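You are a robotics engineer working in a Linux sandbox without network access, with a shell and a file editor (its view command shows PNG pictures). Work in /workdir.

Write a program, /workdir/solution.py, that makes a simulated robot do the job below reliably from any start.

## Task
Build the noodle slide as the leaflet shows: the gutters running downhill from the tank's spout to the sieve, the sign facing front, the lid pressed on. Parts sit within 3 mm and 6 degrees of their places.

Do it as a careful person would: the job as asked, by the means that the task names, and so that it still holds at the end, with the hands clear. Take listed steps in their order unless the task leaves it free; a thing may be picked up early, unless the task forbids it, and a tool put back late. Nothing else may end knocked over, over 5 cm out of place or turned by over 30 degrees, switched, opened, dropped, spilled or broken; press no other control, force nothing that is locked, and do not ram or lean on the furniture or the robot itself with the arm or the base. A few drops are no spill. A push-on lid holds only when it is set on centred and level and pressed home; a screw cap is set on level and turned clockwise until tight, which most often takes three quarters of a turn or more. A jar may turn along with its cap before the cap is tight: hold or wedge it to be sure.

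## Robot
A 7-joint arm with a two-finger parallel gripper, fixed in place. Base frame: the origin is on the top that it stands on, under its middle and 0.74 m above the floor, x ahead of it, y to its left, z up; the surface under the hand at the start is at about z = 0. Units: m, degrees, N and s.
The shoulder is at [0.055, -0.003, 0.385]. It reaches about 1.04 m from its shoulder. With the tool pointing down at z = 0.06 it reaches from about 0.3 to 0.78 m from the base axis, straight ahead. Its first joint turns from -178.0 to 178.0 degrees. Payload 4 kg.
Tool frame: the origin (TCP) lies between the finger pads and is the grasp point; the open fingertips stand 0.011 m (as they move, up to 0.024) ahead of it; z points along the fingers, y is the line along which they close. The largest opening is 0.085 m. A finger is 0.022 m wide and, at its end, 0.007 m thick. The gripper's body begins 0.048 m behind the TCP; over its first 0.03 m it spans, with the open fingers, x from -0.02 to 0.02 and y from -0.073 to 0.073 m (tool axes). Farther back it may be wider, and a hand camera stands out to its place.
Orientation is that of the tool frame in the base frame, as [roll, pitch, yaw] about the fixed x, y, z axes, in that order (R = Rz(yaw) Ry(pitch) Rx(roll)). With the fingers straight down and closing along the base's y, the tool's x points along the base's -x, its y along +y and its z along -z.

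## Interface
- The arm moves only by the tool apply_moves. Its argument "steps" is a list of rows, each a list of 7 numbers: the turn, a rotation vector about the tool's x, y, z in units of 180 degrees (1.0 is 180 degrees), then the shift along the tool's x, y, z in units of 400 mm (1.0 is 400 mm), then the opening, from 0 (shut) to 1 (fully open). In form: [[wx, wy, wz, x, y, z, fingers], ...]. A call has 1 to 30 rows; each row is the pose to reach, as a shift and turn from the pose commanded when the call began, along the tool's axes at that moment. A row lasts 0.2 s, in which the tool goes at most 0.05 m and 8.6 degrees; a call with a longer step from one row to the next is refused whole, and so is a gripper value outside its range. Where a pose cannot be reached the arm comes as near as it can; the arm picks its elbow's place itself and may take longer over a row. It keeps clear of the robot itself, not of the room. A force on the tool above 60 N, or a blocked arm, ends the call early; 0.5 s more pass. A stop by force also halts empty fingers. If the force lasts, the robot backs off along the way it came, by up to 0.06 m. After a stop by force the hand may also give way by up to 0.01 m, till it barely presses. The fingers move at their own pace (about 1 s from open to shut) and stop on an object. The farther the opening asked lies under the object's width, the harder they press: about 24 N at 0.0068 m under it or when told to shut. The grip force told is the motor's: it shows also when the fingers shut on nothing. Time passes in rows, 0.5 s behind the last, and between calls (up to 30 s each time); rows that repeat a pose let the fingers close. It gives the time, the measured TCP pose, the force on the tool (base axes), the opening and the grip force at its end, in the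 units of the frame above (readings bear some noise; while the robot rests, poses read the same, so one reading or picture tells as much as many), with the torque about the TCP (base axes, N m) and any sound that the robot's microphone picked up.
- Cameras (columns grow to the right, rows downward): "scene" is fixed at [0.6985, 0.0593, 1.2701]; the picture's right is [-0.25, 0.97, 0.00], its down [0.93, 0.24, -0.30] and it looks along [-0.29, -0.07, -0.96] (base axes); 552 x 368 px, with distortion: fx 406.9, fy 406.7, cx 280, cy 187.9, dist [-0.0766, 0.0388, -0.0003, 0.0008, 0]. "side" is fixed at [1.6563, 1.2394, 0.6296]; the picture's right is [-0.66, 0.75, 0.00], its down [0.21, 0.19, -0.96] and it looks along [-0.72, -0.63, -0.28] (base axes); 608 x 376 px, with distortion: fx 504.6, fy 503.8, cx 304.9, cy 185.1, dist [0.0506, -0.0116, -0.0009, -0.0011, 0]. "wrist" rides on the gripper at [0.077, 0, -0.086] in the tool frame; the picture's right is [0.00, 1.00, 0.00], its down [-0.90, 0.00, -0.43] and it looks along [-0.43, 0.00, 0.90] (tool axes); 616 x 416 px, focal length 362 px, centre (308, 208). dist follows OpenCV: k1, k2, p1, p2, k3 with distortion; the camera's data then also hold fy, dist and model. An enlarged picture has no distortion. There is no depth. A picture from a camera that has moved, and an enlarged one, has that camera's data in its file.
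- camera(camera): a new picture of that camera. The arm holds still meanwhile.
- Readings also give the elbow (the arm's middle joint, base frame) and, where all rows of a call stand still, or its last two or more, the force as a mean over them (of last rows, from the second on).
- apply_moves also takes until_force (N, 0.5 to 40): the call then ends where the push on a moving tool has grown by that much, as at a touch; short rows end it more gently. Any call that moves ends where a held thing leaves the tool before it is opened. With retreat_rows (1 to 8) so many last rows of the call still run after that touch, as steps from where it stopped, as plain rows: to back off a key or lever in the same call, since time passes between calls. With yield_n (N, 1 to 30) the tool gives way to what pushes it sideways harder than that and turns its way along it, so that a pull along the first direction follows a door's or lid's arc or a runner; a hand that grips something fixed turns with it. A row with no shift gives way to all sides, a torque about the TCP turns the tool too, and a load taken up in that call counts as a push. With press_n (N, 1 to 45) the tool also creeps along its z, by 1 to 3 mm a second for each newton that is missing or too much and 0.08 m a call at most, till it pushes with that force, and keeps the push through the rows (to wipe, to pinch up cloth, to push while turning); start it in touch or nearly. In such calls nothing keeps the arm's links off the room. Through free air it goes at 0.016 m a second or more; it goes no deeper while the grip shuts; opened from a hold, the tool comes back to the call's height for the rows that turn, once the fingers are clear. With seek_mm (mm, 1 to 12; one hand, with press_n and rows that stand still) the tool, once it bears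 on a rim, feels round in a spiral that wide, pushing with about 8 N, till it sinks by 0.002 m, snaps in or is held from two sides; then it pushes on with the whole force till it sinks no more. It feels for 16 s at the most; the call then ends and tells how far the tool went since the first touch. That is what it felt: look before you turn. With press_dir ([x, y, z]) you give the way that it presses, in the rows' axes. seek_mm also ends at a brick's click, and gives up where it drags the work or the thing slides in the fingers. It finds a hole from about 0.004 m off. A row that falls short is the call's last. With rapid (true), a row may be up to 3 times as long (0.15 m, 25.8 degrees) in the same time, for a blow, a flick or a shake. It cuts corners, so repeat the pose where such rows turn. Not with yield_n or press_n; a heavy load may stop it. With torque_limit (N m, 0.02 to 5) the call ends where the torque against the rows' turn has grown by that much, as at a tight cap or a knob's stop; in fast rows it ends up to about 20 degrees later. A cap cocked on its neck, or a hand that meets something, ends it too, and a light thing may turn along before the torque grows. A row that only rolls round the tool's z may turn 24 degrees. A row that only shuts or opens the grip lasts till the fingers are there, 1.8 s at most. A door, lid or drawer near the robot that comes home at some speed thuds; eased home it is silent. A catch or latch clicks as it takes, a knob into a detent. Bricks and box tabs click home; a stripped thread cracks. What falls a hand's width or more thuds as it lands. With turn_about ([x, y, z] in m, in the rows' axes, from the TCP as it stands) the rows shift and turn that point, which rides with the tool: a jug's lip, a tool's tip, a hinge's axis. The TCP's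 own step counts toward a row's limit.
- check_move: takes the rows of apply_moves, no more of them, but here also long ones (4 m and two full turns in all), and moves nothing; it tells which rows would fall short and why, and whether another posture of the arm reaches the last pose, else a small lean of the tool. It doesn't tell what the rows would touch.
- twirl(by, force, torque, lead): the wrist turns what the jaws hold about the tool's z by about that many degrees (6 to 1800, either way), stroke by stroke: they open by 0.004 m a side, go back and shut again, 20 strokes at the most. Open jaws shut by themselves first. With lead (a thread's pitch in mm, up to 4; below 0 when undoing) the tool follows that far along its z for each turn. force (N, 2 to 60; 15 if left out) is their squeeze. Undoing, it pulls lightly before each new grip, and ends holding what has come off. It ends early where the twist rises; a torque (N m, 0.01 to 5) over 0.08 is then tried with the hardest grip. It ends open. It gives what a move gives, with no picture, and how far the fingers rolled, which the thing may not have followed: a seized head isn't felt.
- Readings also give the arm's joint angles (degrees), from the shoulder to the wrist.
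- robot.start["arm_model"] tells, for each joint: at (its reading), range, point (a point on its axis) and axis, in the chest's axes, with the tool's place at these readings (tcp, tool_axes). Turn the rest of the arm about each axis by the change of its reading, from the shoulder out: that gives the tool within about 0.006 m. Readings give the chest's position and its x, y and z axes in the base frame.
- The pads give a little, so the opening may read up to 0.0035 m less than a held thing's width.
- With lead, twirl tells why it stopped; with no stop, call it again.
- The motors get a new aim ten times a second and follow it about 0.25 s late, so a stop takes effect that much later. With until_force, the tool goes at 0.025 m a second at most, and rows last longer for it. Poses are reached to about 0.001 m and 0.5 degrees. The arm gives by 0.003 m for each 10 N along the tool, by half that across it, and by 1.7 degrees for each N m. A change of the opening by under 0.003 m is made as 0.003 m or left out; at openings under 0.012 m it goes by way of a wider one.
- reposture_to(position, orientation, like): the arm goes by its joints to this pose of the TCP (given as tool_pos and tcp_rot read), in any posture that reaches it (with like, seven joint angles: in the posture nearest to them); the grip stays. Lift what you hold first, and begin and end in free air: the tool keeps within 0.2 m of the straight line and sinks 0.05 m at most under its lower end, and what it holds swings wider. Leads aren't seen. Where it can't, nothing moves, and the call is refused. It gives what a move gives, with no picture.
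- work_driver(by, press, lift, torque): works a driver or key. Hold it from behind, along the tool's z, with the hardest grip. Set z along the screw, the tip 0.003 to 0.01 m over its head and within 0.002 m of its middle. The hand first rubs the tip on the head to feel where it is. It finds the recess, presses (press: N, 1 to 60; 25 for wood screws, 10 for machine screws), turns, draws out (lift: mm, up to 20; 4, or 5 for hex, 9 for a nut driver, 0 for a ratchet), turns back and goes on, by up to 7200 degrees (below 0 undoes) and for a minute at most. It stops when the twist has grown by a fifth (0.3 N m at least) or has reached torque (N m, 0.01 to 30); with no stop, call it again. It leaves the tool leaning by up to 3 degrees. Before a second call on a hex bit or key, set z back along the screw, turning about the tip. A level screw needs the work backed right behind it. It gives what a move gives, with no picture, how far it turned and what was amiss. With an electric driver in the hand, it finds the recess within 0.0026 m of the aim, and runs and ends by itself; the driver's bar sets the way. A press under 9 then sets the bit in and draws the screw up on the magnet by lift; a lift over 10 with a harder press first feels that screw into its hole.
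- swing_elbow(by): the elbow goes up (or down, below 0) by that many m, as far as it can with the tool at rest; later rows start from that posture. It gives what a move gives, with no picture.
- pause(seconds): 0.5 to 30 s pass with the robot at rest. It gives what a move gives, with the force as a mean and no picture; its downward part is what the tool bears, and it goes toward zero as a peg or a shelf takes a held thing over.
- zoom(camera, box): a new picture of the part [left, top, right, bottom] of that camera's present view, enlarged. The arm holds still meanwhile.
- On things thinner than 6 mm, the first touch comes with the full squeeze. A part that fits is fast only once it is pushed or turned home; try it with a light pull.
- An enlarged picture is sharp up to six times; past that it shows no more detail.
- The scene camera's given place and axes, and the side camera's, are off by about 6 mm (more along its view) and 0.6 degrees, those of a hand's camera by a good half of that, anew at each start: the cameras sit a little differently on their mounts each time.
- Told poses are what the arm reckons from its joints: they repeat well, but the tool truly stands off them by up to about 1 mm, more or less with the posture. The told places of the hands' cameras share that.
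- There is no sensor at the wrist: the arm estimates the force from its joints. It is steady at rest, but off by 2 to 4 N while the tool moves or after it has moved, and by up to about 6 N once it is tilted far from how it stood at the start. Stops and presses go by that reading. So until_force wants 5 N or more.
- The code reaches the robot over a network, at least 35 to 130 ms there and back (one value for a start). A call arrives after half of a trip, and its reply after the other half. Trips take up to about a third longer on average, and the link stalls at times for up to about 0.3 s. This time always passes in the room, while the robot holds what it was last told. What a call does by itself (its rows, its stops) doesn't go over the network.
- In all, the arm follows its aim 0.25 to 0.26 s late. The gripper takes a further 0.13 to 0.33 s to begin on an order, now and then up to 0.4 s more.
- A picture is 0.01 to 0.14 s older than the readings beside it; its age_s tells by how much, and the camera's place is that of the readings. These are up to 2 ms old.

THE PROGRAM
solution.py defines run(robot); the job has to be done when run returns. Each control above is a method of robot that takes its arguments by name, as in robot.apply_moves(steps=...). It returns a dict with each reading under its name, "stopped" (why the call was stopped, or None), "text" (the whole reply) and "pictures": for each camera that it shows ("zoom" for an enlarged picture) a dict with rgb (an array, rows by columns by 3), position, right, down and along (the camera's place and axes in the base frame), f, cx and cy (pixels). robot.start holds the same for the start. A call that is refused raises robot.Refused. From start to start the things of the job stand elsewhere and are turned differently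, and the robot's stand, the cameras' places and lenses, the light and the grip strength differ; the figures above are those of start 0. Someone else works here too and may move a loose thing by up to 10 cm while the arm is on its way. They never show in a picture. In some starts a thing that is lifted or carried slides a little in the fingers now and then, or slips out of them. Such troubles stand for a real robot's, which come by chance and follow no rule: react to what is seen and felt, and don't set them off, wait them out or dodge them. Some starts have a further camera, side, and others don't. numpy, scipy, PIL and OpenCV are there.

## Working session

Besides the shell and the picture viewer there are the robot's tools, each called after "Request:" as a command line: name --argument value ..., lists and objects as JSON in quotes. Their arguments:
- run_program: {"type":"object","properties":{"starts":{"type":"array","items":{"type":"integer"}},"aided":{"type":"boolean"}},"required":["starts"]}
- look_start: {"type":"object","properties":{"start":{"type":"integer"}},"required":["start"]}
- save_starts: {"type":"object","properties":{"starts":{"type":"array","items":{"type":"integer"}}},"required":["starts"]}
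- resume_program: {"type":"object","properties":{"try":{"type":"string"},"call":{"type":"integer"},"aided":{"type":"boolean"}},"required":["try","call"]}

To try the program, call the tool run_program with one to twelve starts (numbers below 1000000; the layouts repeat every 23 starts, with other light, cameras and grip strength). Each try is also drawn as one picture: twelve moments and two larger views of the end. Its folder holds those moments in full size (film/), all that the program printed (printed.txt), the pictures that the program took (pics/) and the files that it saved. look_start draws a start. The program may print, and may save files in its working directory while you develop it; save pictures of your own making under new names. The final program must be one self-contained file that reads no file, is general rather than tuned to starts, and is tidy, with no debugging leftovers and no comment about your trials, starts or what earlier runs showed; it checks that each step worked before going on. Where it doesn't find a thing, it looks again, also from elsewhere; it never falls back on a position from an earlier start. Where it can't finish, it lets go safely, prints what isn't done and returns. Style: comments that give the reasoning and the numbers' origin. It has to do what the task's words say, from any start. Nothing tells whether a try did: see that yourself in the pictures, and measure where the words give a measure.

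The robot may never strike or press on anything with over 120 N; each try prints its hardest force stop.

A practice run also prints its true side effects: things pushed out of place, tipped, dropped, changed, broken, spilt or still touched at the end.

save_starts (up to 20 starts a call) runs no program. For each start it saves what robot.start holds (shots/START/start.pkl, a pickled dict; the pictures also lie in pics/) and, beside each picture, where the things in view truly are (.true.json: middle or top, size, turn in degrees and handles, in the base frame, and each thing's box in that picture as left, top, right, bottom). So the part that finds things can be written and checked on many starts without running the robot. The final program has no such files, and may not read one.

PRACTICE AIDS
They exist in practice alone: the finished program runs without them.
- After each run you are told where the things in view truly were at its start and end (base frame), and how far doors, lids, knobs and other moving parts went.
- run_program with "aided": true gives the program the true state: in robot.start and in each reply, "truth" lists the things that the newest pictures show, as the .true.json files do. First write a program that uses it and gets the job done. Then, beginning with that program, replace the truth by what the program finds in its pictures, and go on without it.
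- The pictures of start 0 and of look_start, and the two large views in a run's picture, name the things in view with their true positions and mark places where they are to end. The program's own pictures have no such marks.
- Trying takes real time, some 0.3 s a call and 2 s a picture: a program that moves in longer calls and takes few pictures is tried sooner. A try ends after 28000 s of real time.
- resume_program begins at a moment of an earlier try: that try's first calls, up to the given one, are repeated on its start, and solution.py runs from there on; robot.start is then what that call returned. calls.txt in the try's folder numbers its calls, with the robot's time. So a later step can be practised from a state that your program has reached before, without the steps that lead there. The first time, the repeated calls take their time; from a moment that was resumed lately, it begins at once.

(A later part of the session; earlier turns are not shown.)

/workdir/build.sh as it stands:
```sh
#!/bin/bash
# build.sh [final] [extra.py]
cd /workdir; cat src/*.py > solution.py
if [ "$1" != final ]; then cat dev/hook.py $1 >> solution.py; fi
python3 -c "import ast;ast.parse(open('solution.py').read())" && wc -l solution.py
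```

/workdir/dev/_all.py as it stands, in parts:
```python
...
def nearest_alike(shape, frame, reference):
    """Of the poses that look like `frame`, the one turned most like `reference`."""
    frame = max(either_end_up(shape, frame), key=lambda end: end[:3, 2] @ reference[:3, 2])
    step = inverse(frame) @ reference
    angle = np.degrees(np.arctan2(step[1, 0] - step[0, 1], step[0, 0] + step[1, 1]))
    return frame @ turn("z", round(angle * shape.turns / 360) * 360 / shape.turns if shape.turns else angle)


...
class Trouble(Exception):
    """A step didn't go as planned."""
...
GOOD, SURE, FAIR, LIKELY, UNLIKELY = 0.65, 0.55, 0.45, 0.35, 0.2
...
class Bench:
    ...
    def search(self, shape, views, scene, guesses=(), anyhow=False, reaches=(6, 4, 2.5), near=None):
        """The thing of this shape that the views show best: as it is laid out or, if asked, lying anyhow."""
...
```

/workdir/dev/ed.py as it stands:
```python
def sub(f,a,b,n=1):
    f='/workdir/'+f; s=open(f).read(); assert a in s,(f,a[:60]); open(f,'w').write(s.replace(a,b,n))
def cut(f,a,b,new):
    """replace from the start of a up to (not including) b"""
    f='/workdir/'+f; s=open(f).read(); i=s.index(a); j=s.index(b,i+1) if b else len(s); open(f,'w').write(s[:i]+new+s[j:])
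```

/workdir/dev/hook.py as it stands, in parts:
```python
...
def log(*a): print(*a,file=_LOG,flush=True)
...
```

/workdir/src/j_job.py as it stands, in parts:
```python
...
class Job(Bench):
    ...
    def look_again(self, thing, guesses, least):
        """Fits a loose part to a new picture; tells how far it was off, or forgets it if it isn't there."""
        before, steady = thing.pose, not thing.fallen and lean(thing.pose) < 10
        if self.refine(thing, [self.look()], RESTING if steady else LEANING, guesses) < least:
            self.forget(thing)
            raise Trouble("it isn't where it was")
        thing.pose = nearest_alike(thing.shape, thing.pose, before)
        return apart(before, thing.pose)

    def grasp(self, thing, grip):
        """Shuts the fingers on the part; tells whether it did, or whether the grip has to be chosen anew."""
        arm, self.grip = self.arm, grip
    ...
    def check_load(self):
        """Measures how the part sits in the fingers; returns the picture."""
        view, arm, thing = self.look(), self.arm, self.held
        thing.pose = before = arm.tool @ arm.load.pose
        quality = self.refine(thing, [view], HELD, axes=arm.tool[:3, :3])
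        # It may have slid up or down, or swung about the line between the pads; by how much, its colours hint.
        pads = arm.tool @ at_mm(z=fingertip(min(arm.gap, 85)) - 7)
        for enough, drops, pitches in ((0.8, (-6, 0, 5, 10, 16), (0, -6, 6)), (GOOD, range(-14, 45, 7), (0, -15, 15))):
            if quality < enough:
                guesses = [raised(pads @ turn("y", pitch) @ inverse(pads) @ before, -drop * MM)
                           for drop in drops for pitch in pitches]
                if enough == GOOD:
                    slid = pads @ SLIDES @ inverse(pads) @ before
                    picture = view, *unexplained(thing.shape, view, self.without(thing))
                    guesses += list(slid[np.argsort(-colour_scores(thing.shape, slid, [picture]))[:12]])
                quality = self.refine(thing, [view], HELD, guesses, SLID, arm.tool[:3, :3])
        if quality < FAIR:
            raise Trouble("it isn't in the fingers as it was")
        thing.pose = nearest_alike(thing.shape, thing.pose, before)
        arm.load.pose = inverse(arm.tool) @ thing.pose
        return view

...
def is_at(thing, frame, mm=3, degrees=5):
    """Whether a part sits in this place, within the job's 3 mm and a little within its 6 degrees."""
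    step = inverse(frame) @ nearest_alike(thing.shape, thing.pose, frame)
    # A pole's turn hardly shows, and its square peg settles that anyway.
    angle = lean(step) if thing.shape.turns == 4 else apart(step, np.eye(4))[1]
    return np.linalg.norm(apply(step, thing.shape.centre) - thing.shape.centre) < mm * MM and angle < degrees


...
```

Request:
run_program --starts '[12,13,14,15,16,17,18,19]'

```text
start 12: the program ran to its end; ended at 1404 s after 691 calls; force stops 0; side effects: none; picture: runs/024_start12/film.png
truly, at the start (base frame, m): slide board middle [0.305, -0.026, 0.016], turned 88.0 degrees; one ring bamboo pole middle [0.273, 0.241, 0.038], turned -43.0 degrees; two ring bamboo pole middle [-0.011, 0.286, 0.014], turned -172.0 degrees; three ring bamboo pole middle [0.2, 0.33, 0.085], turned 90.0 degrees; four ring bamboo pole middle [0.14, 0.39, 0.105], turned 90.0 degrees; five ring bamboo pole middle [0.14, 0.27, 0.125], turned 90.0 degrees; six ring bamboo pole middle [0.14, 0.33, 0.145], turned 90.0 degrees; bamboo gutter middle [0.52, -0.355, 0.024], turned -76.0 degrees; bamboo gutter middle [0.406, -0.377, 0.024], turned 95.0 degrees; bamboo gutter middle [0.33, -0.418, 0.024], turned 83.0 degrees; bamboo gutter middle [0.237, -0.439, 0.024], turned 87.0 degrees; bamboo gutter middle [0.132, -0.395, 0.024], turned 93.0 degrees; wooden tub middle [0.388, 0.289, 0.018], turned -179.0 degrees; noodle sieve middle [0.321, 0.456, 0.018], turned 143.0 degrees; dipping cup middle [0.502, 0.209, 0.024], turned 167.0 degrees; dipping cup middle [0.542, 0.426, 0.024], turned 14.0 degrees
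truly, at the end (base frame, m): slide board middle [0.305, -0.026, 0.016], turned 88.0 degrees; one ring bamboo pole middle [0.379, -0.068, 0.049], turned -92.0 degrees; two ring bamboo pole middle [0.384, 0.077, 0.069], turned -2.0 degrees; three ring bamboo pole middle [0.293, 0.14, 0.089], turned 87.0 degrees; four ring bamboo pole middle [0.23, 0.046, 0.109], turned -2.0 degrees; five ring bamboo pole middle [0.225, -0.099, 0.129], turned -2.0 degrees; six ring bamboo pole middle [0.222, -0.21, 0.149], turned -1.0 degrees; bamboo gutter middle [0.38, -0.067, 0.095], turned -92.0 degrees; bamboo gutter middle [0.226, -0.1, 0.255], turned 88.0 degrees; bamboo gutter middle [0.292, 0.14, 0.175], turned -2.0 degrees; bamboo gutter middle [0.384, 0.078, 0.135], turned -91.0 degrees; bamboo gutter middle [0.23, 0.045, 0.215], turned 88.0 degrees; wooden tub middle [0.365, -0.175, 0.044], turned 44.0 degrees; noodle sieve middle [0.364, -0.175, 0.058], turned 1.0 degrees; dipping cup middle [0.302, -0.03, 0.05], turned 138.0 degrees; dipping cup middle [0.305, 0.059, 0.05], turned 6.0 degrees
T 338 grasp it isn't where it was
T 501 grasp the hand touched something on its way in
calls 691 cpu 253

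start 13: the program ran to its end; ended at 1037 s after 533 calls; force stops 0; side effects: none; picture: runs/024_start13/film.png
truly, at the start (base frame, m): slide board middle [0.341, -0.02, 0.016], turned 90.0 degrees; one ring bamboo pole middle [0.068, 0.427, 0.038], turned 137.0 degrees; two ring bamboo pole middle [0.039, 0.368, 0.058], turned -127.0 degrees; three ring bamboo pole middle [0.2, 0.33, 0.085], turned 90.0 degrees; four ring bamboo pole middle [0.14, 0.39, 0.105], turned 90.0 degrees; five ring bamboo pole middle [0.14, 0.27, 0.125], turned 90.0 degrees; six ring bamboo pole middle [0.14, 0.33, 0.145], turned 90.0 degrees; bamboo gutter middle [0.496, -0.501, 0.024], turned -70.0 degrees; bamboo gutter middle [0.385, -0.41, 0.024], turned 87.0 degrees; bamboo gutter middle [0.311, -0.399, 0.024], turned 89.0 degrees; bamboo gutter middle [0.235, -0.422, 0.024], turned 92.0 degrees; bamboo gutter middle [0.155, -0.39, 0.024], turned 81.0 degrees; wooden tub middle [0.309, 0.286, 0.018], turned 92.0 degrees; noodle sieve middle [0.324, 0.432, 0.018], turned 79.0 degrees; dipping cup middle [0.532, 0.112, 0.024], turned -110.0 degrees; dipping cup middle [0.437, 0.413, 0.024], turned 63.0 degrees
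truly, at the end (base frame, m): slide board middle [0.341, -0.02, 0.016], turned 90.0 degrees; one ring bamboo pole middle [0.416, -0.06, 0.049], turned 0.0 degrees; two ring bamboo pole middle [0.416, 0.085, 0.069], turned -180.0 degrees; three ring bamboo pole middle [0.323, 0.144, 0.089], turned 89.0 degrees; four ring bamboo pole middle [0.263, 0.049, 0.109], turned 0.0 degrees; five ring bamboo pole middle [0.263, -0.096, 0.129], turned 0.0 degrees; six ring bamboo pole middle [0.263, -0.208, 0.149], turned 0.0 degrees; bamboo gutter middle [0.416, -0.059, 0.095], turned -90.0 degrees; bamboo gutter middle [0.322, 0.145, 0.175], turned 0.0 degrees; bamboo gutter middle [0.263, 0.049, 0.215], turned 90.0 degrees; bamboo gutter middle [0.263, -0.096, 0.255], turned 90.0 degrees; bamboo gutter middle [0.416, 0.086, 0.135], turned -90.0 degrees; wooden tub middle [0.404, -0.168, 0.044], turned 52.0 degrees; noodle sieve middle [0.404, -0.168, 0.058], turned -20.0 degrees; dipping cup middle [0.338, 0.064, 0.05], turned -116.0 degrees; dipping cup middle [0.337, -0.026, 0.05], turned 20.0 degrees
T 84 grasp it isn't where it was
calls 533 cpu 135

start 14: the program ran to its end; ended at 1154 s after 576 calls; force stops 0; side effects: none; picture: runs/024_start14/film.png
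truly, at the start (base frame, m): slide board middle [0.341, -0.068, 0.016], turned 88.0 degrees; one ring bamboo pole middle [0.404, 0.562, 0.038], turned 102.0 degrees; two ring bamboo pole middle [0.071, 0.538, 0.058], turned 90.0 degrees; three ring bamboo pole middle [0.2, 0.33, 0.085], turned 90.0 degrees; four ring bamboo pole middle [0.14, 0.39, 0.105], turned 90.0 degrees; five ring bamboo pole middle [0.14, 0.27, 0.125], turned 90.0 degrees; six ring bamboo pole middle [0.14, 0.33, 0.145], turned 90.0 degrees; bamboo gutter middle [0.478, -0.492, 0.024], turned 83.0 degrees; bamboo gutter middle [0.398, -0.407, 0.024], turned 88.0 degrees; bamboo gutter middle [0.32, -0.401, 0.024], turned 90.0 degrees; bamboo gutter middle [0.232, -0.433, 0.024], turned 95.0 degrees; bamboo gutter middle [0.152, -0.423, 0.024], turned 89.0 degrees; wooden tub middle [0.311, 0.232, 0.018], turned 92.0 degrees; noodle sieve middle [0.32, 0.424, 0.018], turned -102.0 degrees; dipping cup middle [0.528, 0.314, 0.024], turned 124.0 degrees; dipping cup middle [0.441, 0.32, 0.024], turned 12.0 degrees
truly, at the end (base frame, m): slide board middle [0.341, -0.068, 0.016], turned 88.0 degrees; one ring bamboo pole middle [0.415, -0.11, 0.049], turned -2.0 degrees; two ring bamboo pole middle [0.419, 0.035, 0.069], turned -2.0 degrees; three ring bamboo pole middle [0.328, 0.098, 0.089], turned 88.0 degrees; four ring bamboo pole middle [0.266, 0.005, 0.109], turned -2.0 degrees; five ring bamboo pole middle [0.261, -0.14, 0.129], turned -2.0 degrees; six ring bamboo pole middle [0.258, -0.252, 0.149], turned -2.0 degrees; bamboo gutter middle [0.328, 0.098, 0.175], turned -2.0 degrees; bamboo gutter middle [0.261, -0.141, 0.255], turned 88.0 degrees; bamboo gutter middle [0.265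, 0.004, 0.215], turned 88.0 degrees; bamboo gutter middle [0.415, -0.109, 0.095], turned -92.0 degrees; bamboo gutter middle [0.419, 0.036, 0.135], turned -92.0 degrees; wooden tub middle [0.399, -0.218, 0.044], turned 8.0 degrees; noodle sieve middle [0.399, -0.218, 0.058], turned 166.0 degrees; dipping cup middle [0.337, -0.072, 0.05], turned 72.0 degrees; dipping cup middle [0.34, 0.018, 0.05], turned -42.0 degrees
T 45 grasp it isn't where it was
calls 576 cpu 183

start 15: the program ran to its end; ended at 1293 s after 661 calls; force stops 0; side effects: none; picture: runs/024_start15/film.png
truly, at the start (base frame, m): slide board middle [0.304, -0.039, 0.016], turned 93.0 degrees; one ring bamboo pole middle [0.282, 0.264, 0.015], turned 92.0 degrees; two ring bamboo pole middle [0.195, 0.541, 0.058], turned 52.0 degrees; three ring bamboo pole middle [0.2, 0.33, 0.085], turned 90.0 degrees; four ring bamboo pole middle [0.14, 0.39, 0.105], turned 90.0 degrees; five ring bamboo pole middle [0.14, 0.27, 0.125], turned 90.0 degrees; six ring bamboo pole middle [0.14, 0.33, 0.145], turned 90.0 degrees; bamboo gutter middle [0.521, -0.36, 0.024], turned 88.0 degrees; bamboo gutter middle [0.403, -0.448, 0.024], turned 78.0 degrees; bamboo gutter middle [0.32, -0.401, 0.024], turned 90.0 degrees; bamboo gutter middle [0.246, -0.389, 0.024], turned 88.0 degrees; bamboo gutter middle [0.163, -0.374, 0.024], turned 87.0 degrees; wooden tub middle [0.379, 0.287, 0.018], turned 94.0 degrees; noodle sieve middle [0.352, 0.444, 0.018], turned -96.0 degrees; dipping cup middle [0.49, 0.319, 0.024], turned -12.0 degrees; dipping cup middle [0.492, 0.183, 0.024], turned 28.0 degrees
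truly, at the end (base frame, m): slide board middle [0.304, -0.039, 0.016], turned 93.0 degrees; one ring bamboo pole middle [0.381, -0.075, 0.049], turned -88.0 degrees; two ring bamboo pole middle [0.374, 0.07, 0.069], turned 2.0 degrees; three ring bamboo pole middle [0.278, 0.125, 0.089], turned 92.0 degrees; four ring bamboo pole middle [0.223, 0.027, 0.109], turned 3.0 degrees; five ring bamboo pole middle [0.23, -0.117, 0.129], turned 93.0 degrees; six ring bamboo pole middle [0.235, -0.229, 0.149], turned 3.0 degrees; bamboo gutter middle [0.374, 0.071, 0.135], turned -87.0 degrees; bamboo gutter middle [0.381, -0.074, 0.095], turned -87.0 degrees; bamboo gutter middle [0.278, 0.125, 0.175], turned 3.0 degrees; bamboo gutter middle [0.223, 0.026, 0.215], turned 93.0 degrees; bamboo gutter middle [0.23, -0.118, 0.255], turned 93.0 degrees; wooden tub middle [0.375, -0.184, 0.044], turned 81.0 degrees; noodle sieve middle [0.373, -0.183, 0.058], turned 147.0 degrees; dipping cup middle [0.296, 0.046, 0.05], turned -26.0 degrees; dipping cup middle [0.301, -0.043, 0.05], turned -9.0 degrees
T 452 grasp it isn't where it was
calls 661 cpu 202

start 16: the program ran to its end; ended at 1088 s after 557 calls; force stops 0; side effects: none; picture: runs/024_start16/film.png
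truly, at the start (base frame, m): slide board middle [0.324, -0.034, 0.016], turned 92.0 degrees; one ring bamboo pole middle [0.318, 0.536, 0.038], turned 166.0 degrees; two ring bamboo pole middle [0.09, 0.461, 0.058], turned 43.0 degrees; three ring bamboo pole middle [0.2, 0.33, 0.085], turned 90.0 degrees; four ring bamboo pole middle [0.14, 0.39, 0.105], turned 90.0 degrees; five ring bamboo pole middle [0.14, 0.27, 0.125], turned 90.0 degrees; six ring bamboo pole middle [0.14, 0.33, 0.145], turned 90.0 degrees; bamboo gutter middle [0.523, -0.452, 0.024], turned 94.0 degrees; bamboo gutter middle [0.44, -0.393, 0.024], turned 99.0 degrees; bamboo gutter middle [0.337, -0.418, 0.024], turned 101.0 degrees; bamboo gutter middle [0.233, -0.426, 0.024], turned 88.0 degrees; bamboo gutter middle [0.151, -0.321, 0.024], turned 88.0 degrees; wooden tub middle [0.336, 0.275, 0.018], turned 106.0 degrees; noodle sieve middle [0.35, 0.436, 0.018], turned 114.0 degrees; dipping cup middle [0.512, 0.135, 0.024], turned -141.0 degrees; dipping cup middle [0.469, 0.313, 0.024], turned 103.0 degrees
truly, at the end (base frame, m): slide board middle [0.324, -0.034, 0.016], turned 92.0 degrees; one ring bamboo pole middle [0.401, -0.072, 0.049], turned 92.0 degrees; two ring bamboo pole middle [0.397, 0.073, 0.069], turned 2.0 degrees; three ring bamboo pole middle [0.302, 0.131, 0.089], turned 91.0 degrees; four ring bamboo pole middle [0.245, 0.034, 0.109], turned 2.0 degrees; five ring bamboo pole middle [0.249, -0.111, 0.129], turned 2.0 degrees; six ring bamboo pole middle [0.252, -0.223, 0.149], turned 2.0 degrees; bamboo gutter middle [0.301, 0.13, 0.175], turned 2.0 degrees; bamboo gutter middle [0.245, 0.033, 0.215], turned 92.0 degrees; bamboo gutter middle [0.401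, -0.071, 0.095], turned -88.0 degrees; bamboo gutter middle [0.397, 0.074, 0.135], turned -88.0 degrees; bamboo gutter middle [0.249, -0.112, 0.255], turned 92.0 degrees; wooden tub middle [0.392, -0.18, 0.044], turned 17.0 degrees; noodle sieve middle [0.392, -0.18, 0.058], turned 9.0 degrees; dipping cup middle [0.322, -0.039, 0.05], turned -171.0 degrees; dipping cup middle [0.319, 0.051, 0.05], turned 78.0 degrees
T 304 grasp it isn't where it was
calls 557 cpu 141

start 17: the program ran to its end; ended at 991 s after 503 calls; force stops 0; side effects: none; picture: runs/024_start17/film.png
truly, at the start (base frame, m): slide board middle [0.317, -0.05, 0.016], turned 87.0 degrees; one ring bamboo pole middle [0.049, 0.435, 0.038], turned 159.0 degrees; two ring bamboo pole middle [0.438, 0.47, 0.058], turned 156.0 degrees; three ring bamboo pole middle [0.2, 0.33, 0.085], turned 90.0 degrees; four ring bamboo pole middle [0.14, 0.39, 0.105], turned 90.0 degrees; five ring bamboo pole middle [0.14, 0.27, 0.125], turned 90.0 degrees; six ring bamboo pole middle [0.14, 0.33, 0.145], turned 90.0 degrees; bamboo gutter middle [0.481, -0.406, 0.024], turned 78.0 degrees; bamboo gutter middle [0.394, -0.379, 0.024], turned 89.0 degrees; bamboo gutter middle [0.324, -0.384, 0.024], turned 88.0 degrees; bamboo gutter middle [0.237, -0.388, 0.024], turned 96.0 degrees; bamboo gutter middle [0.16, -0.387, 0.024], turned 92.0 degrees; wooden tub middle [0.304, 0.278, 0.018], turned 82.0 degrees; noodle sieve middle [0.328, 0.435, 0.018], turned 96.0 degrees; dipping cup middle [0.487, 0.263, 0.024], turned 123.0 degrees; dipping cup middle [0.437, 0.354, 0.024], turned -62.0 degrees
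truly, at the end (base frame, m): slide board middle [0.317, -0.05, 0.016], turned 87.0 degrees; one ring bamboo pole middle [0.39, -0.095, 0.049], turned 86.0 degrees; two ring bamboo pole middle [0.398, 0.05, 0.069], turned 86.0 degrees; three ring bamboo pole middle [0.31, 0.115, 0.089], turned 87.0 degrees; four ring bamboo pole middle [0.244, 0.024, 0.109], turned -3.0 degrees; five ring bamboo pole middle [0.235, -0.121, 0.129], turned -3.0 degrees; six ring bamboo pole middle [0.229, -0.232, 0.149], turned -3.0 degrees; bamboo gutter middle [0.399, 0.051, 0.135], turned -94.0 degrees; bamboo gutter middle [0.309, 0.115, 0.175], turned -3.0 degrees; bamboo gutter middle [0.235, -0.121, 0.255], turned 87.0 degrees; bamboo gutter middle [0.39, -0.094, 0.095], turned -93.0 degrees; bamboo gutter middle [0.244, 0.024, 0.215], turned 86.0 degrees; wooden tub middle [0.372, -0.201, 0.044], turned -1.0 degrees; noodle sieve middle [0.371, -0.201, 0.058], turned -11.0 degrees; dipping cup middle [0.319, 0.035, 0.05], turned 97.0 degrees; dipping cup middle [0.314, -0.055, 0.05], turned -122.0 degrees
calls 503 cpu 114

start 18: the program ran to its end; ended at 1372 s after 638 calls; force stops 0; side effects: none; picture: runs/024_start18/film.png
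truly, at the start (base frame, m): slide board middle [0.302, -0.058, 0.016], turned -85.0 degrees; one ring bamboo pole middle [0.262, 0.565, 0.038], turned -95.0 degrees; two ring bamboo pole middle [0.178, 0.587, 0.058], turned -9.0 degrees; three ring bamboo pole middle [0.1, 0.33, 0.085], turned 90.0 degrees; four ring bamboo pole middle [0.04, 0.39, 0.105], turned 90.0 degrees; five ring bamboo pole middle [0.04, 0.27, 0.125], turned 90.0 degrees; six ring bamboo pole middle [0.04, 0.33, 0.145], turned 90.0 degrees; bamboo gutter middle [0.401, -0.437, 0.024], turned 107.0 degrees; bamboo gutter middle [0.309, -0.412, 0.024], turned 91.0 degrees; bamboo gutter middle [0.238, -0.447, 0.024], turned 86.0 degrees; bamboo gutter middle [0.151, -0.418, 0.024], turned 78.0 degrees; bamboo gutter middle [0.043, -0.37, 0.024], turned 107.0 degrees; wooden tub middle [0.207, 0.258, 0.018], turned 110.0 degrees; noodle sieve middle [0.204, 0.425, 0.018], turned 84.0 degrees; dipping cup middle [0.344, 0.266, 0.024], turned -175.0 degrees; dipping cup middle [0.431, 0.252, 0.024], turned 51.0 degrees
truly, at the end (base frame, m): slide board middle [0.302, -0.058, 0.016], turned -85.0 degrees; one ring bamboo pole middle [0.223, -0.025, 0.049], turned -85.0 degrees; two ring bamboo pole middle [0.236, -0.169, 0.069], turned -175.0 degrees; three ring bamboo pole middle [0.334, -0.221, 0.089], turned 5.0 degrees; four ring bamboo pole middle [0.385, -0.121, 0.109], turned 5.0 degrees; five ring bamboo pole middle [0.372, 0.023, 0.129], turned 5.0 degrees; six ring bamboo pole middle [0.362, 0.135, 0.149], turned 5.0 degrees; bamboo gutter middle [0.335, -0.221, 0.175], turned -175.0 degrees; bamboo gutter middle [0.372, 0.024, 0.255], turned -85.0 degrees; bamboo gutter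 middle [0.385, -0.121, 0.215], turned -85.0 degrees; bamboo gutter middle [0.223, -0.026, 0.095], turned 95.0 degrees; bamboo gutter middle [0.236, -0.17, 0.135], turned 95.0 degrees; wooden tub middle [0.225, 0.084, 0.044], turned 83.0 degrees; noodle sieve middle [0.225, 0.083, 0.058], turned 45.0 degrees; dipping cup middle [0.311, -0.143, 0.05], turned 114.0 degrees; dipping cup middle [0.304, -0.053, 0.05], turned 7.0 degrees
T 97 put it isn't in the fingers as it was
calls 638 cpu 238

start 19: the program ran to its end; ended at 1034 s after 527 calls; force stops 0; side effects: none; picture: runs/024_start19/film.png
truly, at the start (base frame, m): slide board middle [0.346, -0.048, 0.016], turned 74.0 degrees; one ring bamboo pole middle [0.2, 0.27, 0.045], turned 90.0 degrees; two ring bamboo pole middle [0.217, 0.519, 0.058], turned -75.0 degrees; three ring bamboo pole middle [0.2, 0.33, 0.085], turned 90.0 degrees; four ring bamboo pole middle [0.14, 0.39, 0.105], turned 90.0 degrees; five ring bamboo pole middle [0.14, 0.27, 0.125], turned 90.0 degrees; six ring bamboo pole middle [0.14, 0.33, 0.145], turned 90.0 degrees; bamboo gutter middle [0.505, -0.406, 0.024], turned -75.0 degrees; bamboo gutter middle [0.408, -0.453, 0.024], turned 88.0 degrees; bamboo gutter middle [0.324, -0.439, 0.024], turned 89.0 degrees; bamboo gutter middle [0.237, -0.426, 0.024], turned 86.0 degrees; bamboo gutter middle [0.16, -0.401, 0.024], turned 88.0 degrees; wooden tub middle [0.369, 0.271, 0.018], turned 88.0 degrees; noodle sieve middle [0.317, 0.414, 0.018], turned 92.0 degrees; dipping cup middle [0.502, 0.26, 0.024], turned -66.0 degrees; dipping cup middle [0.368, 0.566, 0.024], turned -39.0 degrees
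truly, at the end (base frame, m): slide board middle [0.346, -0.048, 0.016], turned 74.0 degrees; one ring bamboo pole middle [0.407, -0.108, 0.049], turned 164.0 degrees; two ring bamboo pole middle [0.448, 0.031, 0.069], turned -107.0 degrees; three ring bamboo pole middle [0.375, 0.115, 0.089], turned 73.0 degrees; four ring bamboo pole middle [0.291, 0.041, 0.109], turned -16.0 degrees; five ring bamboo pole middle [0.25, -0.098, 0.129], turned -16.0 degrees; six ring bamboo pole middle [0.219, -0.206, 0.149], turned -16.0 degrees; bamboo gutter middle [0.407, -0.107, 0.095], turned -106.0 degrees; bamboo gutter middle [0.374, 0.116, 0.175], turned -16.0 degrees; bamboo gutter middle [0.448, 0.032, 0.135], turned -106.0 degrees; bamboo gutter middle [0.291, 0.04, 0.215], turned 74.0 degrees; bamboo gutter middle [0.25, -0.099, 0.255], turned 74.0 degrees; wooden tub middle [0.365, -0.208, 0.044], turned -21.0 degrees; noodle sieve middle [0.365, -0.208, 0.058], turned 16.0 degrees; dipping cup middle [0.342, -0.052, 0.05], turned -111.0 degrees; dipping cup middle [0.367, 0.034, 0.05], turned -58.0 degrees
calls 527 cpu 152
```

```bash
cd /workdir && ls runs/024_start12/film; python -c "
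import cv2,glob
for f in sorted(glob.glob('runs/024_start12/film/*'))[-3:]: print(f,cv2.imread(f).shape)"; for s in 12 15 18; do python dev/odd.py 024_start$s | grep -E "==|TROUBLE|NOTE" | grep -v -E "wander" | cut -c1-125; done
```

```text
00_0s.png
01_36s.png
02_90s.png
03_159s.png
04_261s.png
05_326s.png
06_464s.png
07_579s.png
08_797s.png
09_1096s.png
10_1215s.png
11_1404s.png
runs/024_start12/film/09_1096s.png (400, 640, 3)
runs/024_start12/film/10_1215s.png (400, 640, 3)
runs/024_start12/film/11_1404s.png (400, 640, 3)
== 024_start12
 0 #35  NOTE stock done 0 missing ['2p'] cpu 42
 0 #58  NOTE search 2p 6 merit 0.57 agree 0.77 202 True [-0.012 0.286 0.015] lean 88 
 0 #58  NOTE search 1p 6 merit 0.54 agree 0.61 170 False [-0.015 0.305 0.014] lean 88 
 0 #58  NOTE search 3p 6 merit 0.32 agree 0.59 229 False [-0.008 0.266 0.015] lean 88 
 0 #69  NOTE search 1p 8 merit 1.03 agree 0.57 754 False [-0.014 0.305 0.015] lean 90 
 0 #69  NOTE search 3p 8 merit 0.54 agree 0.56 675 False [-0.008 0.266 0.015] lean 90 
 1 #69  NOTE dig 2p [-0.011 0.286 0.015] -> 2p
 1 #69  NOTE detour table [313.8 389.8 14.8 | 87.8 -23.5 -23.5]
 7 #210 PUT NOTE detour rack [199.3 389.9 7.4 | 0.1 0.0 90.0]
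 12 #338 PICK !! TROUBLE in grasp it isn't where it was
 12 #361 PICK NOTE search 6p 6 merit 0.44 agree 0.68 383 False [0.139 0.33 0.145] lean 0 
 12 #370 PICK NOTE stock done 9 missing [] cpu 166
 18 #501 PICK !! TROUBLE in grasp the hand touched something on its way in
 18 #529 PICK NOTE search gutter 6 merit 1.31 agree 0.83 689 False [ 0.456 -0.39 0.024] lean 0 
 18 #538 PICK NOTE stock done 14 missing [] cpu 209
 21 #587 PUT NOTE detour rack [139.3 454.7 7.0 | 0.1 0.4 90.2]
== 024_start15
 0 #34  NOTE stock done 0 missing ['1p'] cpu 42
 0 #58  NOTE search 1p 6 merit 0.88 agree 0.76 256 True [0.282 0.265 0.014] lean 91 
 0 #58  NOTE search 2p 6 merit 0.42 agree 0.61 267 False [0.263 0.264 0.014] lean 91 
 0 #68  NOTE search 2p 8 merit 0.57 agree 0.55 722 False [0.262 0.264 0.015] lean 90 
 1 #68  NOTE dig 1p [0.282 0.265 0.014] -> 1p
 1 #68  NOTE detour table [472.5 -328.7 14.8 | 52.4 -90.7 -90.7]
 6 #186 PUT NOTE detour rack [199.5 390.1 6.9 | -0.0 0.1 90.2]
 16 #452 PICK !! TROUBLE in grasp it isn't where it was
 16 #479 PICK NOTE search gutter 6 merit 1.03 agree 0.82 599 False [ 0.133 -0.332 0.024] lean 0 
 16 #490 PICK NOTE stock done 13 missing [] cpu 162
 20 #558 PUT NOTE detour rack [140.0 270.0 6.8 | 0.0 0.3 90.2]
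== 024_start18
 3 #97 PUT !! TROUBLE in put it isn't in the fingers as it was
 3 #133 PUT NOTE stock done 2 missing [] cpu 93
 8 #249 PICK NOTE set down
 19 #502 PUT NOTE dig sign [-0.126 0.324 0.01 ] -> sign
 19 #502 PUT NOTE detour table [477.3 -440.0 13.4 | 71.1 -71.1 -68.1]
 20 #530 PUT NOTE dig sign [ 0.39 -0.44 0.01] -> sign
 20 #530 PUT NOTE detour rack [40.2 270.0 7.7 | -0.0 0.1 120.0]
```

View /workdir/runs/024_start12/film.png

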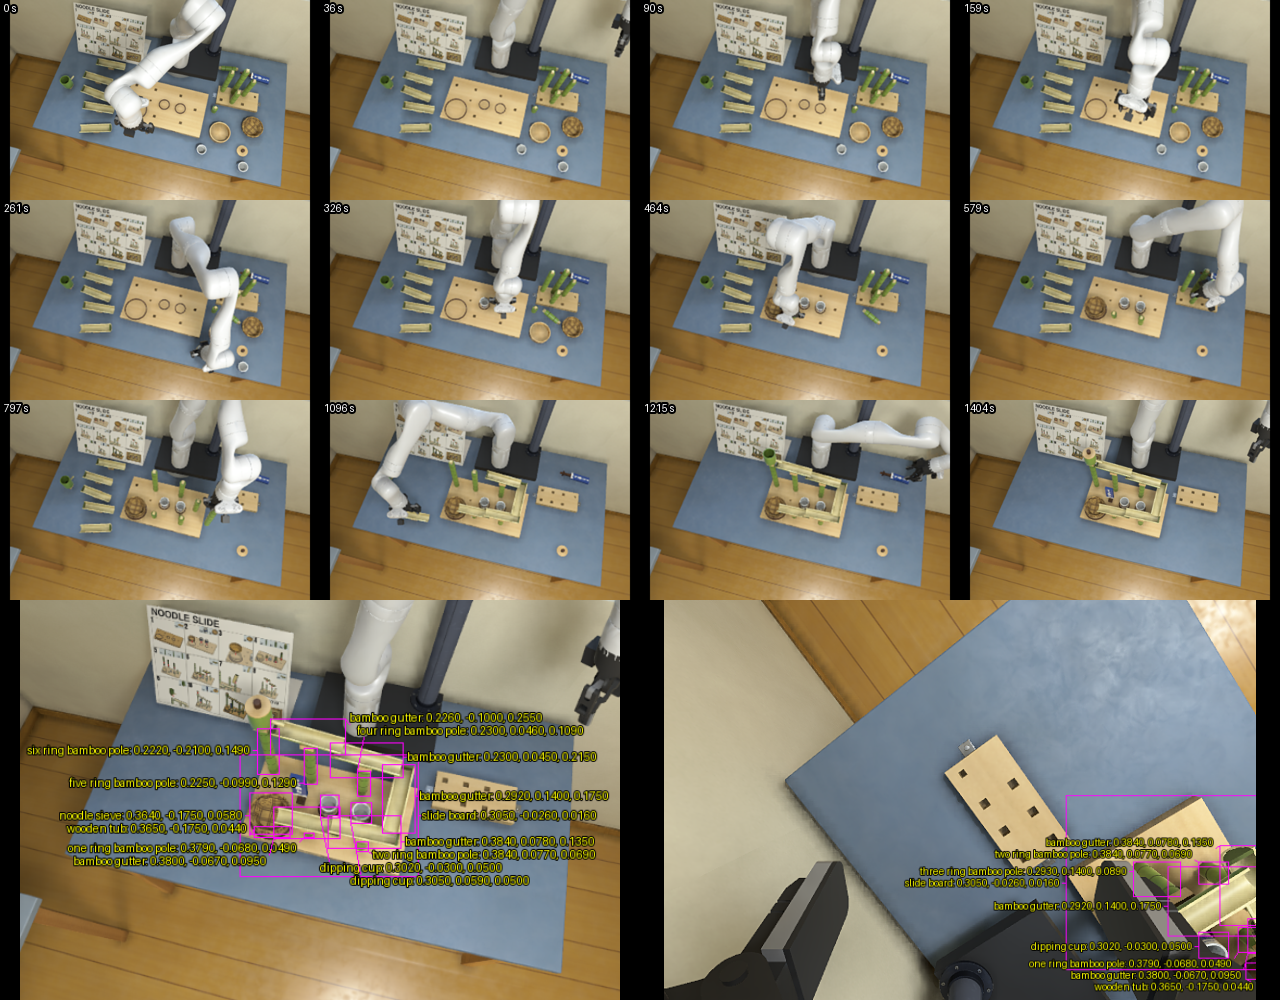

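```bash
cd /workdir && cat > dev/ends.py <<'E'
import sys,glob,cv2,numpy as np
ims=[]
for d in [d for a in sys.argv[1:] for d in sorted(glob.glob(f'/workdir/runs/{a}*'),key=lambda d:int(d.split('start')[-1]))]:
    im=cv2.imread(sorted(glob.glob(d+'/film/*.png'))[-1])[70:310,170:450]; im=cv2.resize(im,None,fx=1.35,fy=1.35,interpolation=cv2.INTER_CUBIC)
    cv2.putText(im,d.split('start')[-1],(5,20),0,.7,(0,255,255),2); ims.append(im)
while len(ims)%4: ims.append(0*ims[0])
cv2.imwrite('/workdir/view/e.png',np.vstack([np.hstack(ims[i:i+4]) for i in range(0,len(ims),4)]))
E
python dev/ends.py 024; python dev/odd.py 024_start12 | grep -E "#33[0-9]|#34[0-9]"; python dev/odd.py 024_start18 | grep -E "#(9[0-9]|10[0-9]|24[0-9]) "; python dev/rep.py a 024_start12 338; python dev/rep.py b 024_start18 92 97 245 249
```

```text
 12 #338 PICK !! TROUBLE in grasp it isn't where it was
 3 #97 PUT !! TROUBLE in put it isn't in the fingers as it was
 8 #246 PICK  3p q=0.31 [1.8 -0.0 -0.4 | -0.2 -0.7 -1.1] 
 8 #246 PICK  3p q=0.82 [-2.1 -1.2 -12.4 | -0.3 0.8 1.2] 
 8 #247 PICK  feel True left [-0.3 -0.2 150.8 | -0.0 0.1 0.1]
 8 #249 PICK NOTE set down
```

View /workdir/view/e.png

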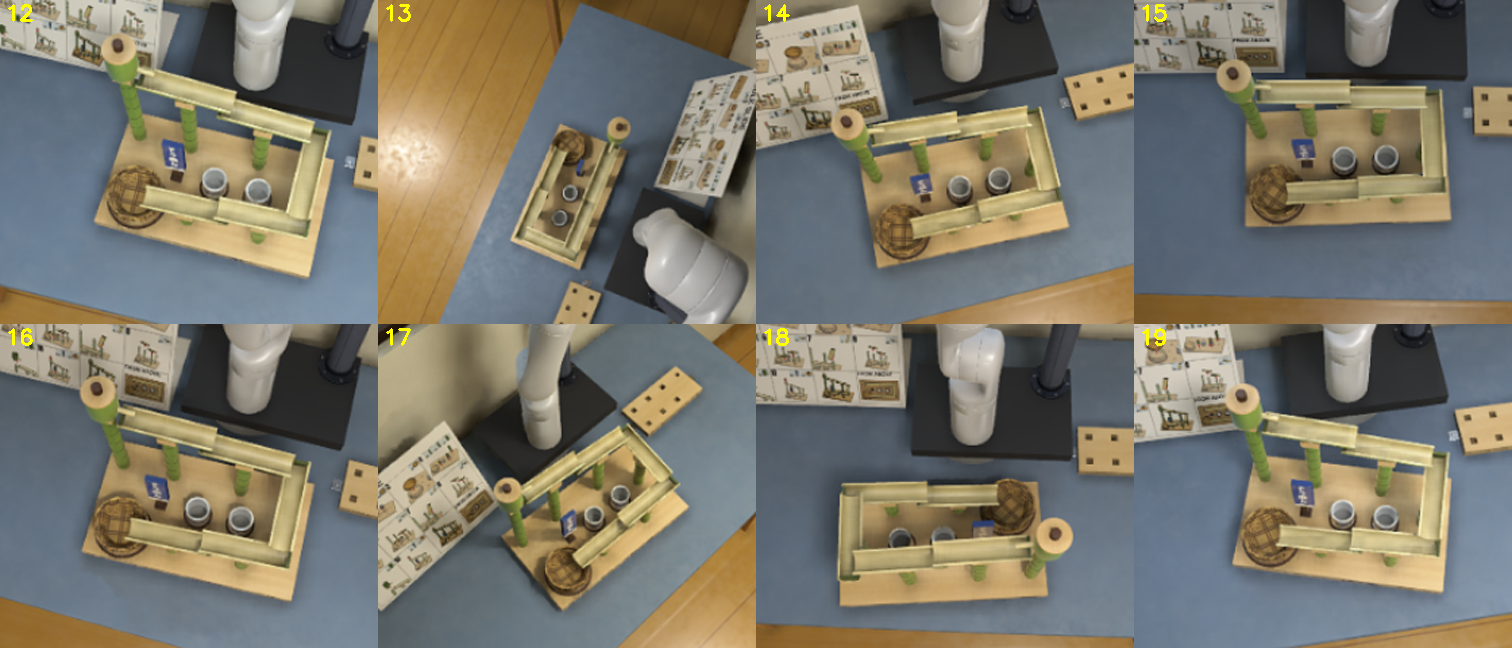

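```bash
cd /workdir && grep -n -B8 -A3 "TROUBLE" runs/024_start12/log.txt | head -14 | cut -c1-170;  grep -n -B22 -A3 "TROUBLE" runs/024_start18/log.txt | cut -c1-150; python - <<'E'
import cv2,numpy as np
a=cv2.imread('view/a.png'); b=cv2.imread('view/b.png'); a=a[:520,:770]; b=b[:520]
cv2.imwrite('view/c.png',cv2.resize(np.hstack([a,b]),None,fx=.68,fy=.68,interpolation=cv2.INTER_AREA))
E
```

```text
649-  #333 t=697.6 n=3  [0.2342, -0.1009, 0.2934] F [-0.4, -2.0, -1.1] gap 0.0467 q [  2   0  31 131   2  57  12]  
650-  #334 t=699.7 n=7  [0.3049, 0.0244, 0.3043] F [0.5, -1.0, -0.6] gap 0.0467 q [ 19   3  13 125   0  57   9]  
651-  #335 t=701.7 n=7  [0.2798, 0.1925, 0.3152] F [-0.1, -1.2, -0.2] gap 0.0467 q [ 37   6  -4 118   1  58   4]  
652-  #336 t=704.0 n=8  [0.1401, 0.3279, 0.3252] F [0.1, 0.2, -0.9] gap 0.0467 q [ 58  10 -21 112   4  58  -5]  
653-  #337 t=705.3 n=4 {'until_force': 15} [0.1403, 0.3274, 0.3256] F [0.5, 0.9, -0.9] gap 0.0467 q [ 58  10 -21 112   4  58  -4]  
654-   at [-0.3 -0.3 -0.3 | 0.1 -0.1 0.2]
655-  #338 camera 
656-   refine 6-ring pole q=0.52 [0.3 0.4 0.1 | 0.1 -0.1 -3.9] 
657:!! TROUBLE in grasp it isn't where it was
658-  #339 pause 
659-  #340 t=713.0 n=9 {'until_force': 15} [0.1408, 0.3271, 0.4012] F [-0.2, -1.5, -0.9] gap 0.0467 q [ 56   6 -21 102   2  72  -2]  
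660-   at [-0.1 0.2 0.4 | 0.1 -0.1 0.1]
--
955-  #498 t=1013.1 n=4 {'until_force': 15} [0.4075, -0.3875, 0.1237] F [-0.8, -0.1, -0.8] gap 0.058 q [-40  48  13  91 -14  43 -25]  
168-   refine tub q=0.71 [-0.1 0.1 -0.4 | -0.1 0.0 0.7] 
169-  #89 t=193.7 n=3  [0.2474, 0.2237, 0.0399] F [-0.2, -1.7, 3.0] gap 0.0064 q [ 44  52  -7 120  11  25 -14]  
170-  #90 t=196.1 n=9 {'until_force': 25} [0.2476, 0.2239, 0.0701] F [-0.7, -2.5, 3.1] gap 0.0064 q [ 43  47  -8 120  10  30 -14]  
171-   feel False left [0.2 0.0 0.2 | -0.1 -0.1 0.1]
172-  #91 camera 
173-   refine tub q=0.73 [-0.7 -1.2 0.5 | 0.4 0.3 2.0] 
174-   refine tub q=0.73 [-0.0 -0.0 -0.0 | -0.0 -0.0 0.8] 
175- PUT tub on board 1
176-  #92 t=200.9 n=4  [0.2474, 0.2242, 0.1002] F [0.1, -0.7, 1.9] gap 0.0064 q [ 42  43  -9 120  10  34 -13]  
177-  #93 t=203.6 n=10  [0.2587, 0.0442, 0.1002] F [0.1, -0.1, 1.6] gap 0.0064 q [ 18  39  -1 138  17  20  -1]  
178-  #94 t=205.0 n=4 {'until_force': 15} [0.259, 0.044, 0.0997] F [-0.1, -1.0, 2.1] gap 0.0064 q [ 18  39  -1 138  17  20  -1]  
179-  #95 camera 
180-   refine tub q=0.49 [0.0 -0.0 0.0 | 0.0 0.0 0.3] 
181-   refine tub q=0.48 [-0.0 0.0 -0.0 | 0.0 -0.0 0.3] 
182-   refine tub q=0.49 [0.0 0.0 0.0 | 0.0 -0.0 0.2] 
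183-   board [-0.1 0.2 -0.2 | -0.1 0.0 0.1] agree 0.83 281
184-  #96 t=219.4 n=4 {'until_force': 15} [0.2591, 0.0435, 0.0777] F [-2.2, -2.1, 2.1] gap 0.0064 q [ 20  44   0 138  18  15  -2]  
185-   at [0.1 -0.7 0.2 | 0.2 0.2 0.1]
186-  #97 camera 
187-   refine tub q=0.46 [0.0 -0.1 0.0 | -0.1 0.0 0.2] 
188-   refine tub q=0.46 [-0.0 0.0 -0.0 | 0.0 -0.0 0.2] 
189-   refine tub q=0.45 [-0.0 0.0 -0.0 | 0.0 -0.0 0.1] 
190:!! TROUBLE in put it isn't in the fingers as it was
191-  #98 pause 
192- PUT tub on table 144
193-  #99 t=239.5 n=16  [0.2793, 0.3666, 0.127] F [-0.8, -2.3, 1.8] gap 0.0064 q [ 53  49 -14  92  16  57  -4]  
```

```bash
cd /workdir && cat > dev/t_q.py <<'E'
import re,sys,glob,numpy as np,collections
R=collections.defaultdict(list)
for d in [d for a in sys.argv[1:] for d in sorted(glob.glob(f'runs/{a}*'))]:
    phase=None; k=0; last=None; L=open(d+'/log.txt').read().split('\n'); gap=0; opened=False
    for i,l in enumerate(L):
        if l.startswith(' PICK'): phase='pick'; k=0; name=l.split(' [')[0][6:]
        elif l.startswith(' PUT'): phase='put'; k=0; g0=gap
        elif l.startswith(' STOCK'): phase=None
        m=re.search(r'gap ([\d.]+)',l)
        if m: gap=float(m.group(1))
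        if l.endswith('camera ') and phase:
            qs=[]
            for x in L[i+1:]:
                if x.startswith('  #'): break
                m=re.match(r'   refine (.*) q=([\d.]+)',x)
                if m and m.group(1)==name: qs.append(float(m.group(2)))
            if qs:
                key=['hover','in','lift','lift','lift'][min(k,4)] if phase=='pick' else 'seated' if gap>g0+.003 else 'held'
                R[name.replace('-ring pole','p'),key].append((qs[-1],d.split('start')[-1],l.split()[0]))
            k+=1
for key in 'hover in lift held seated'.split():
    print(key)
    for (n,k),v in sorted(R.items()):
        if k==key:
            v.sort()
            if v[0][0]<.6: print('  ',n,len(v),'median %.2f'%v[len(v)//2][0],*[f'{q:.2f}@{s}{c}' for q,s,c in v[:5] if q<.6])
E
python dev/t_q.py 021 022 024
```

```text
hover
   5p 26 median 0.70 0.02@10#542 0.52@7#498 0.55@30#242
   6p 22 median 0.70 0.52@12#338
   cup 53 median 0.82 0.00@7#40 0.41@10#84 0.42@8#115 0.46@10#109 0.47@8#86
   gutter 99 median 0.91 0.08@16#304
   sign 33 median 0.65 0.43@30#476 0.46@33#484 0.56@32#529 0.56@32#573 0.59@19#427
in
   5p 24 median 0.77 0.46@33#249 0.50@30#245
   6p 21 median 0.80 0.52@13#304
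   cup 49 median 0.88 0.05@14#45 0.42@10#87 0.46@8#92
   gutter 97 median 0.91 0.06@24#329 0.12@15#452
   sieve 22 median 0.80 0.10@25#113
   sign 31 median 0.66 0.52@19#430 0.53@32#576 0.54@32#532 0.59@30#520
   tub 25 median 0.64 0.02@13#84 0.53@8#228 0.56@31#98 0.57@12#146 0.57@13#125
lift
   cup 48 median 0.88 0.51@8#95 0.55@10#90
   sign 30 median 0.65 0.53@32#579 0.55@19#433 0.57@33#527 0.59@12#601
   tub 23 median 0.72 0.58@31#101
held
   3p 48 median 0.82 0.51@10#387 0.51@8#498
   cup 93 median 0.84 0.36@9#79 0.38@9#98 0.47@9#87 0.54@10#96 0.54@10#98
   gutter 194 median 0.90 0.40@32#396
   tub 44 median 0.77 0.45@18#97 0.47@7#180 0.49@18#95 0.57@7#178 0.58@18#157
seated
```

```bash
cd /workdir && python - <<'E'
import sys; sys.path.insert(0,'dev')
from ed import *
f='src/j_job.py'
sub(f,'''        if quality < FAIR:
            raise Trouble("it isn't in the fingers as it was")
        thing.pose = nearest_alike(thing.shape, thing.pose, before)
''','''        thing.pose = nearest_alike(thing.shape, thing.pose, before)
        # Wood in front of wood shows few edges, so less will do where nothing has changed.
        if quality < (LIKELY if is_at(thing, before, 1.5, 2) else FAIR):
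            raise Trouble("it isn't in the fingers as it was")
''')
E
rm -rf src_024; cp -r src src_024; ./build.sh
```

```text
2225 solution.py
```

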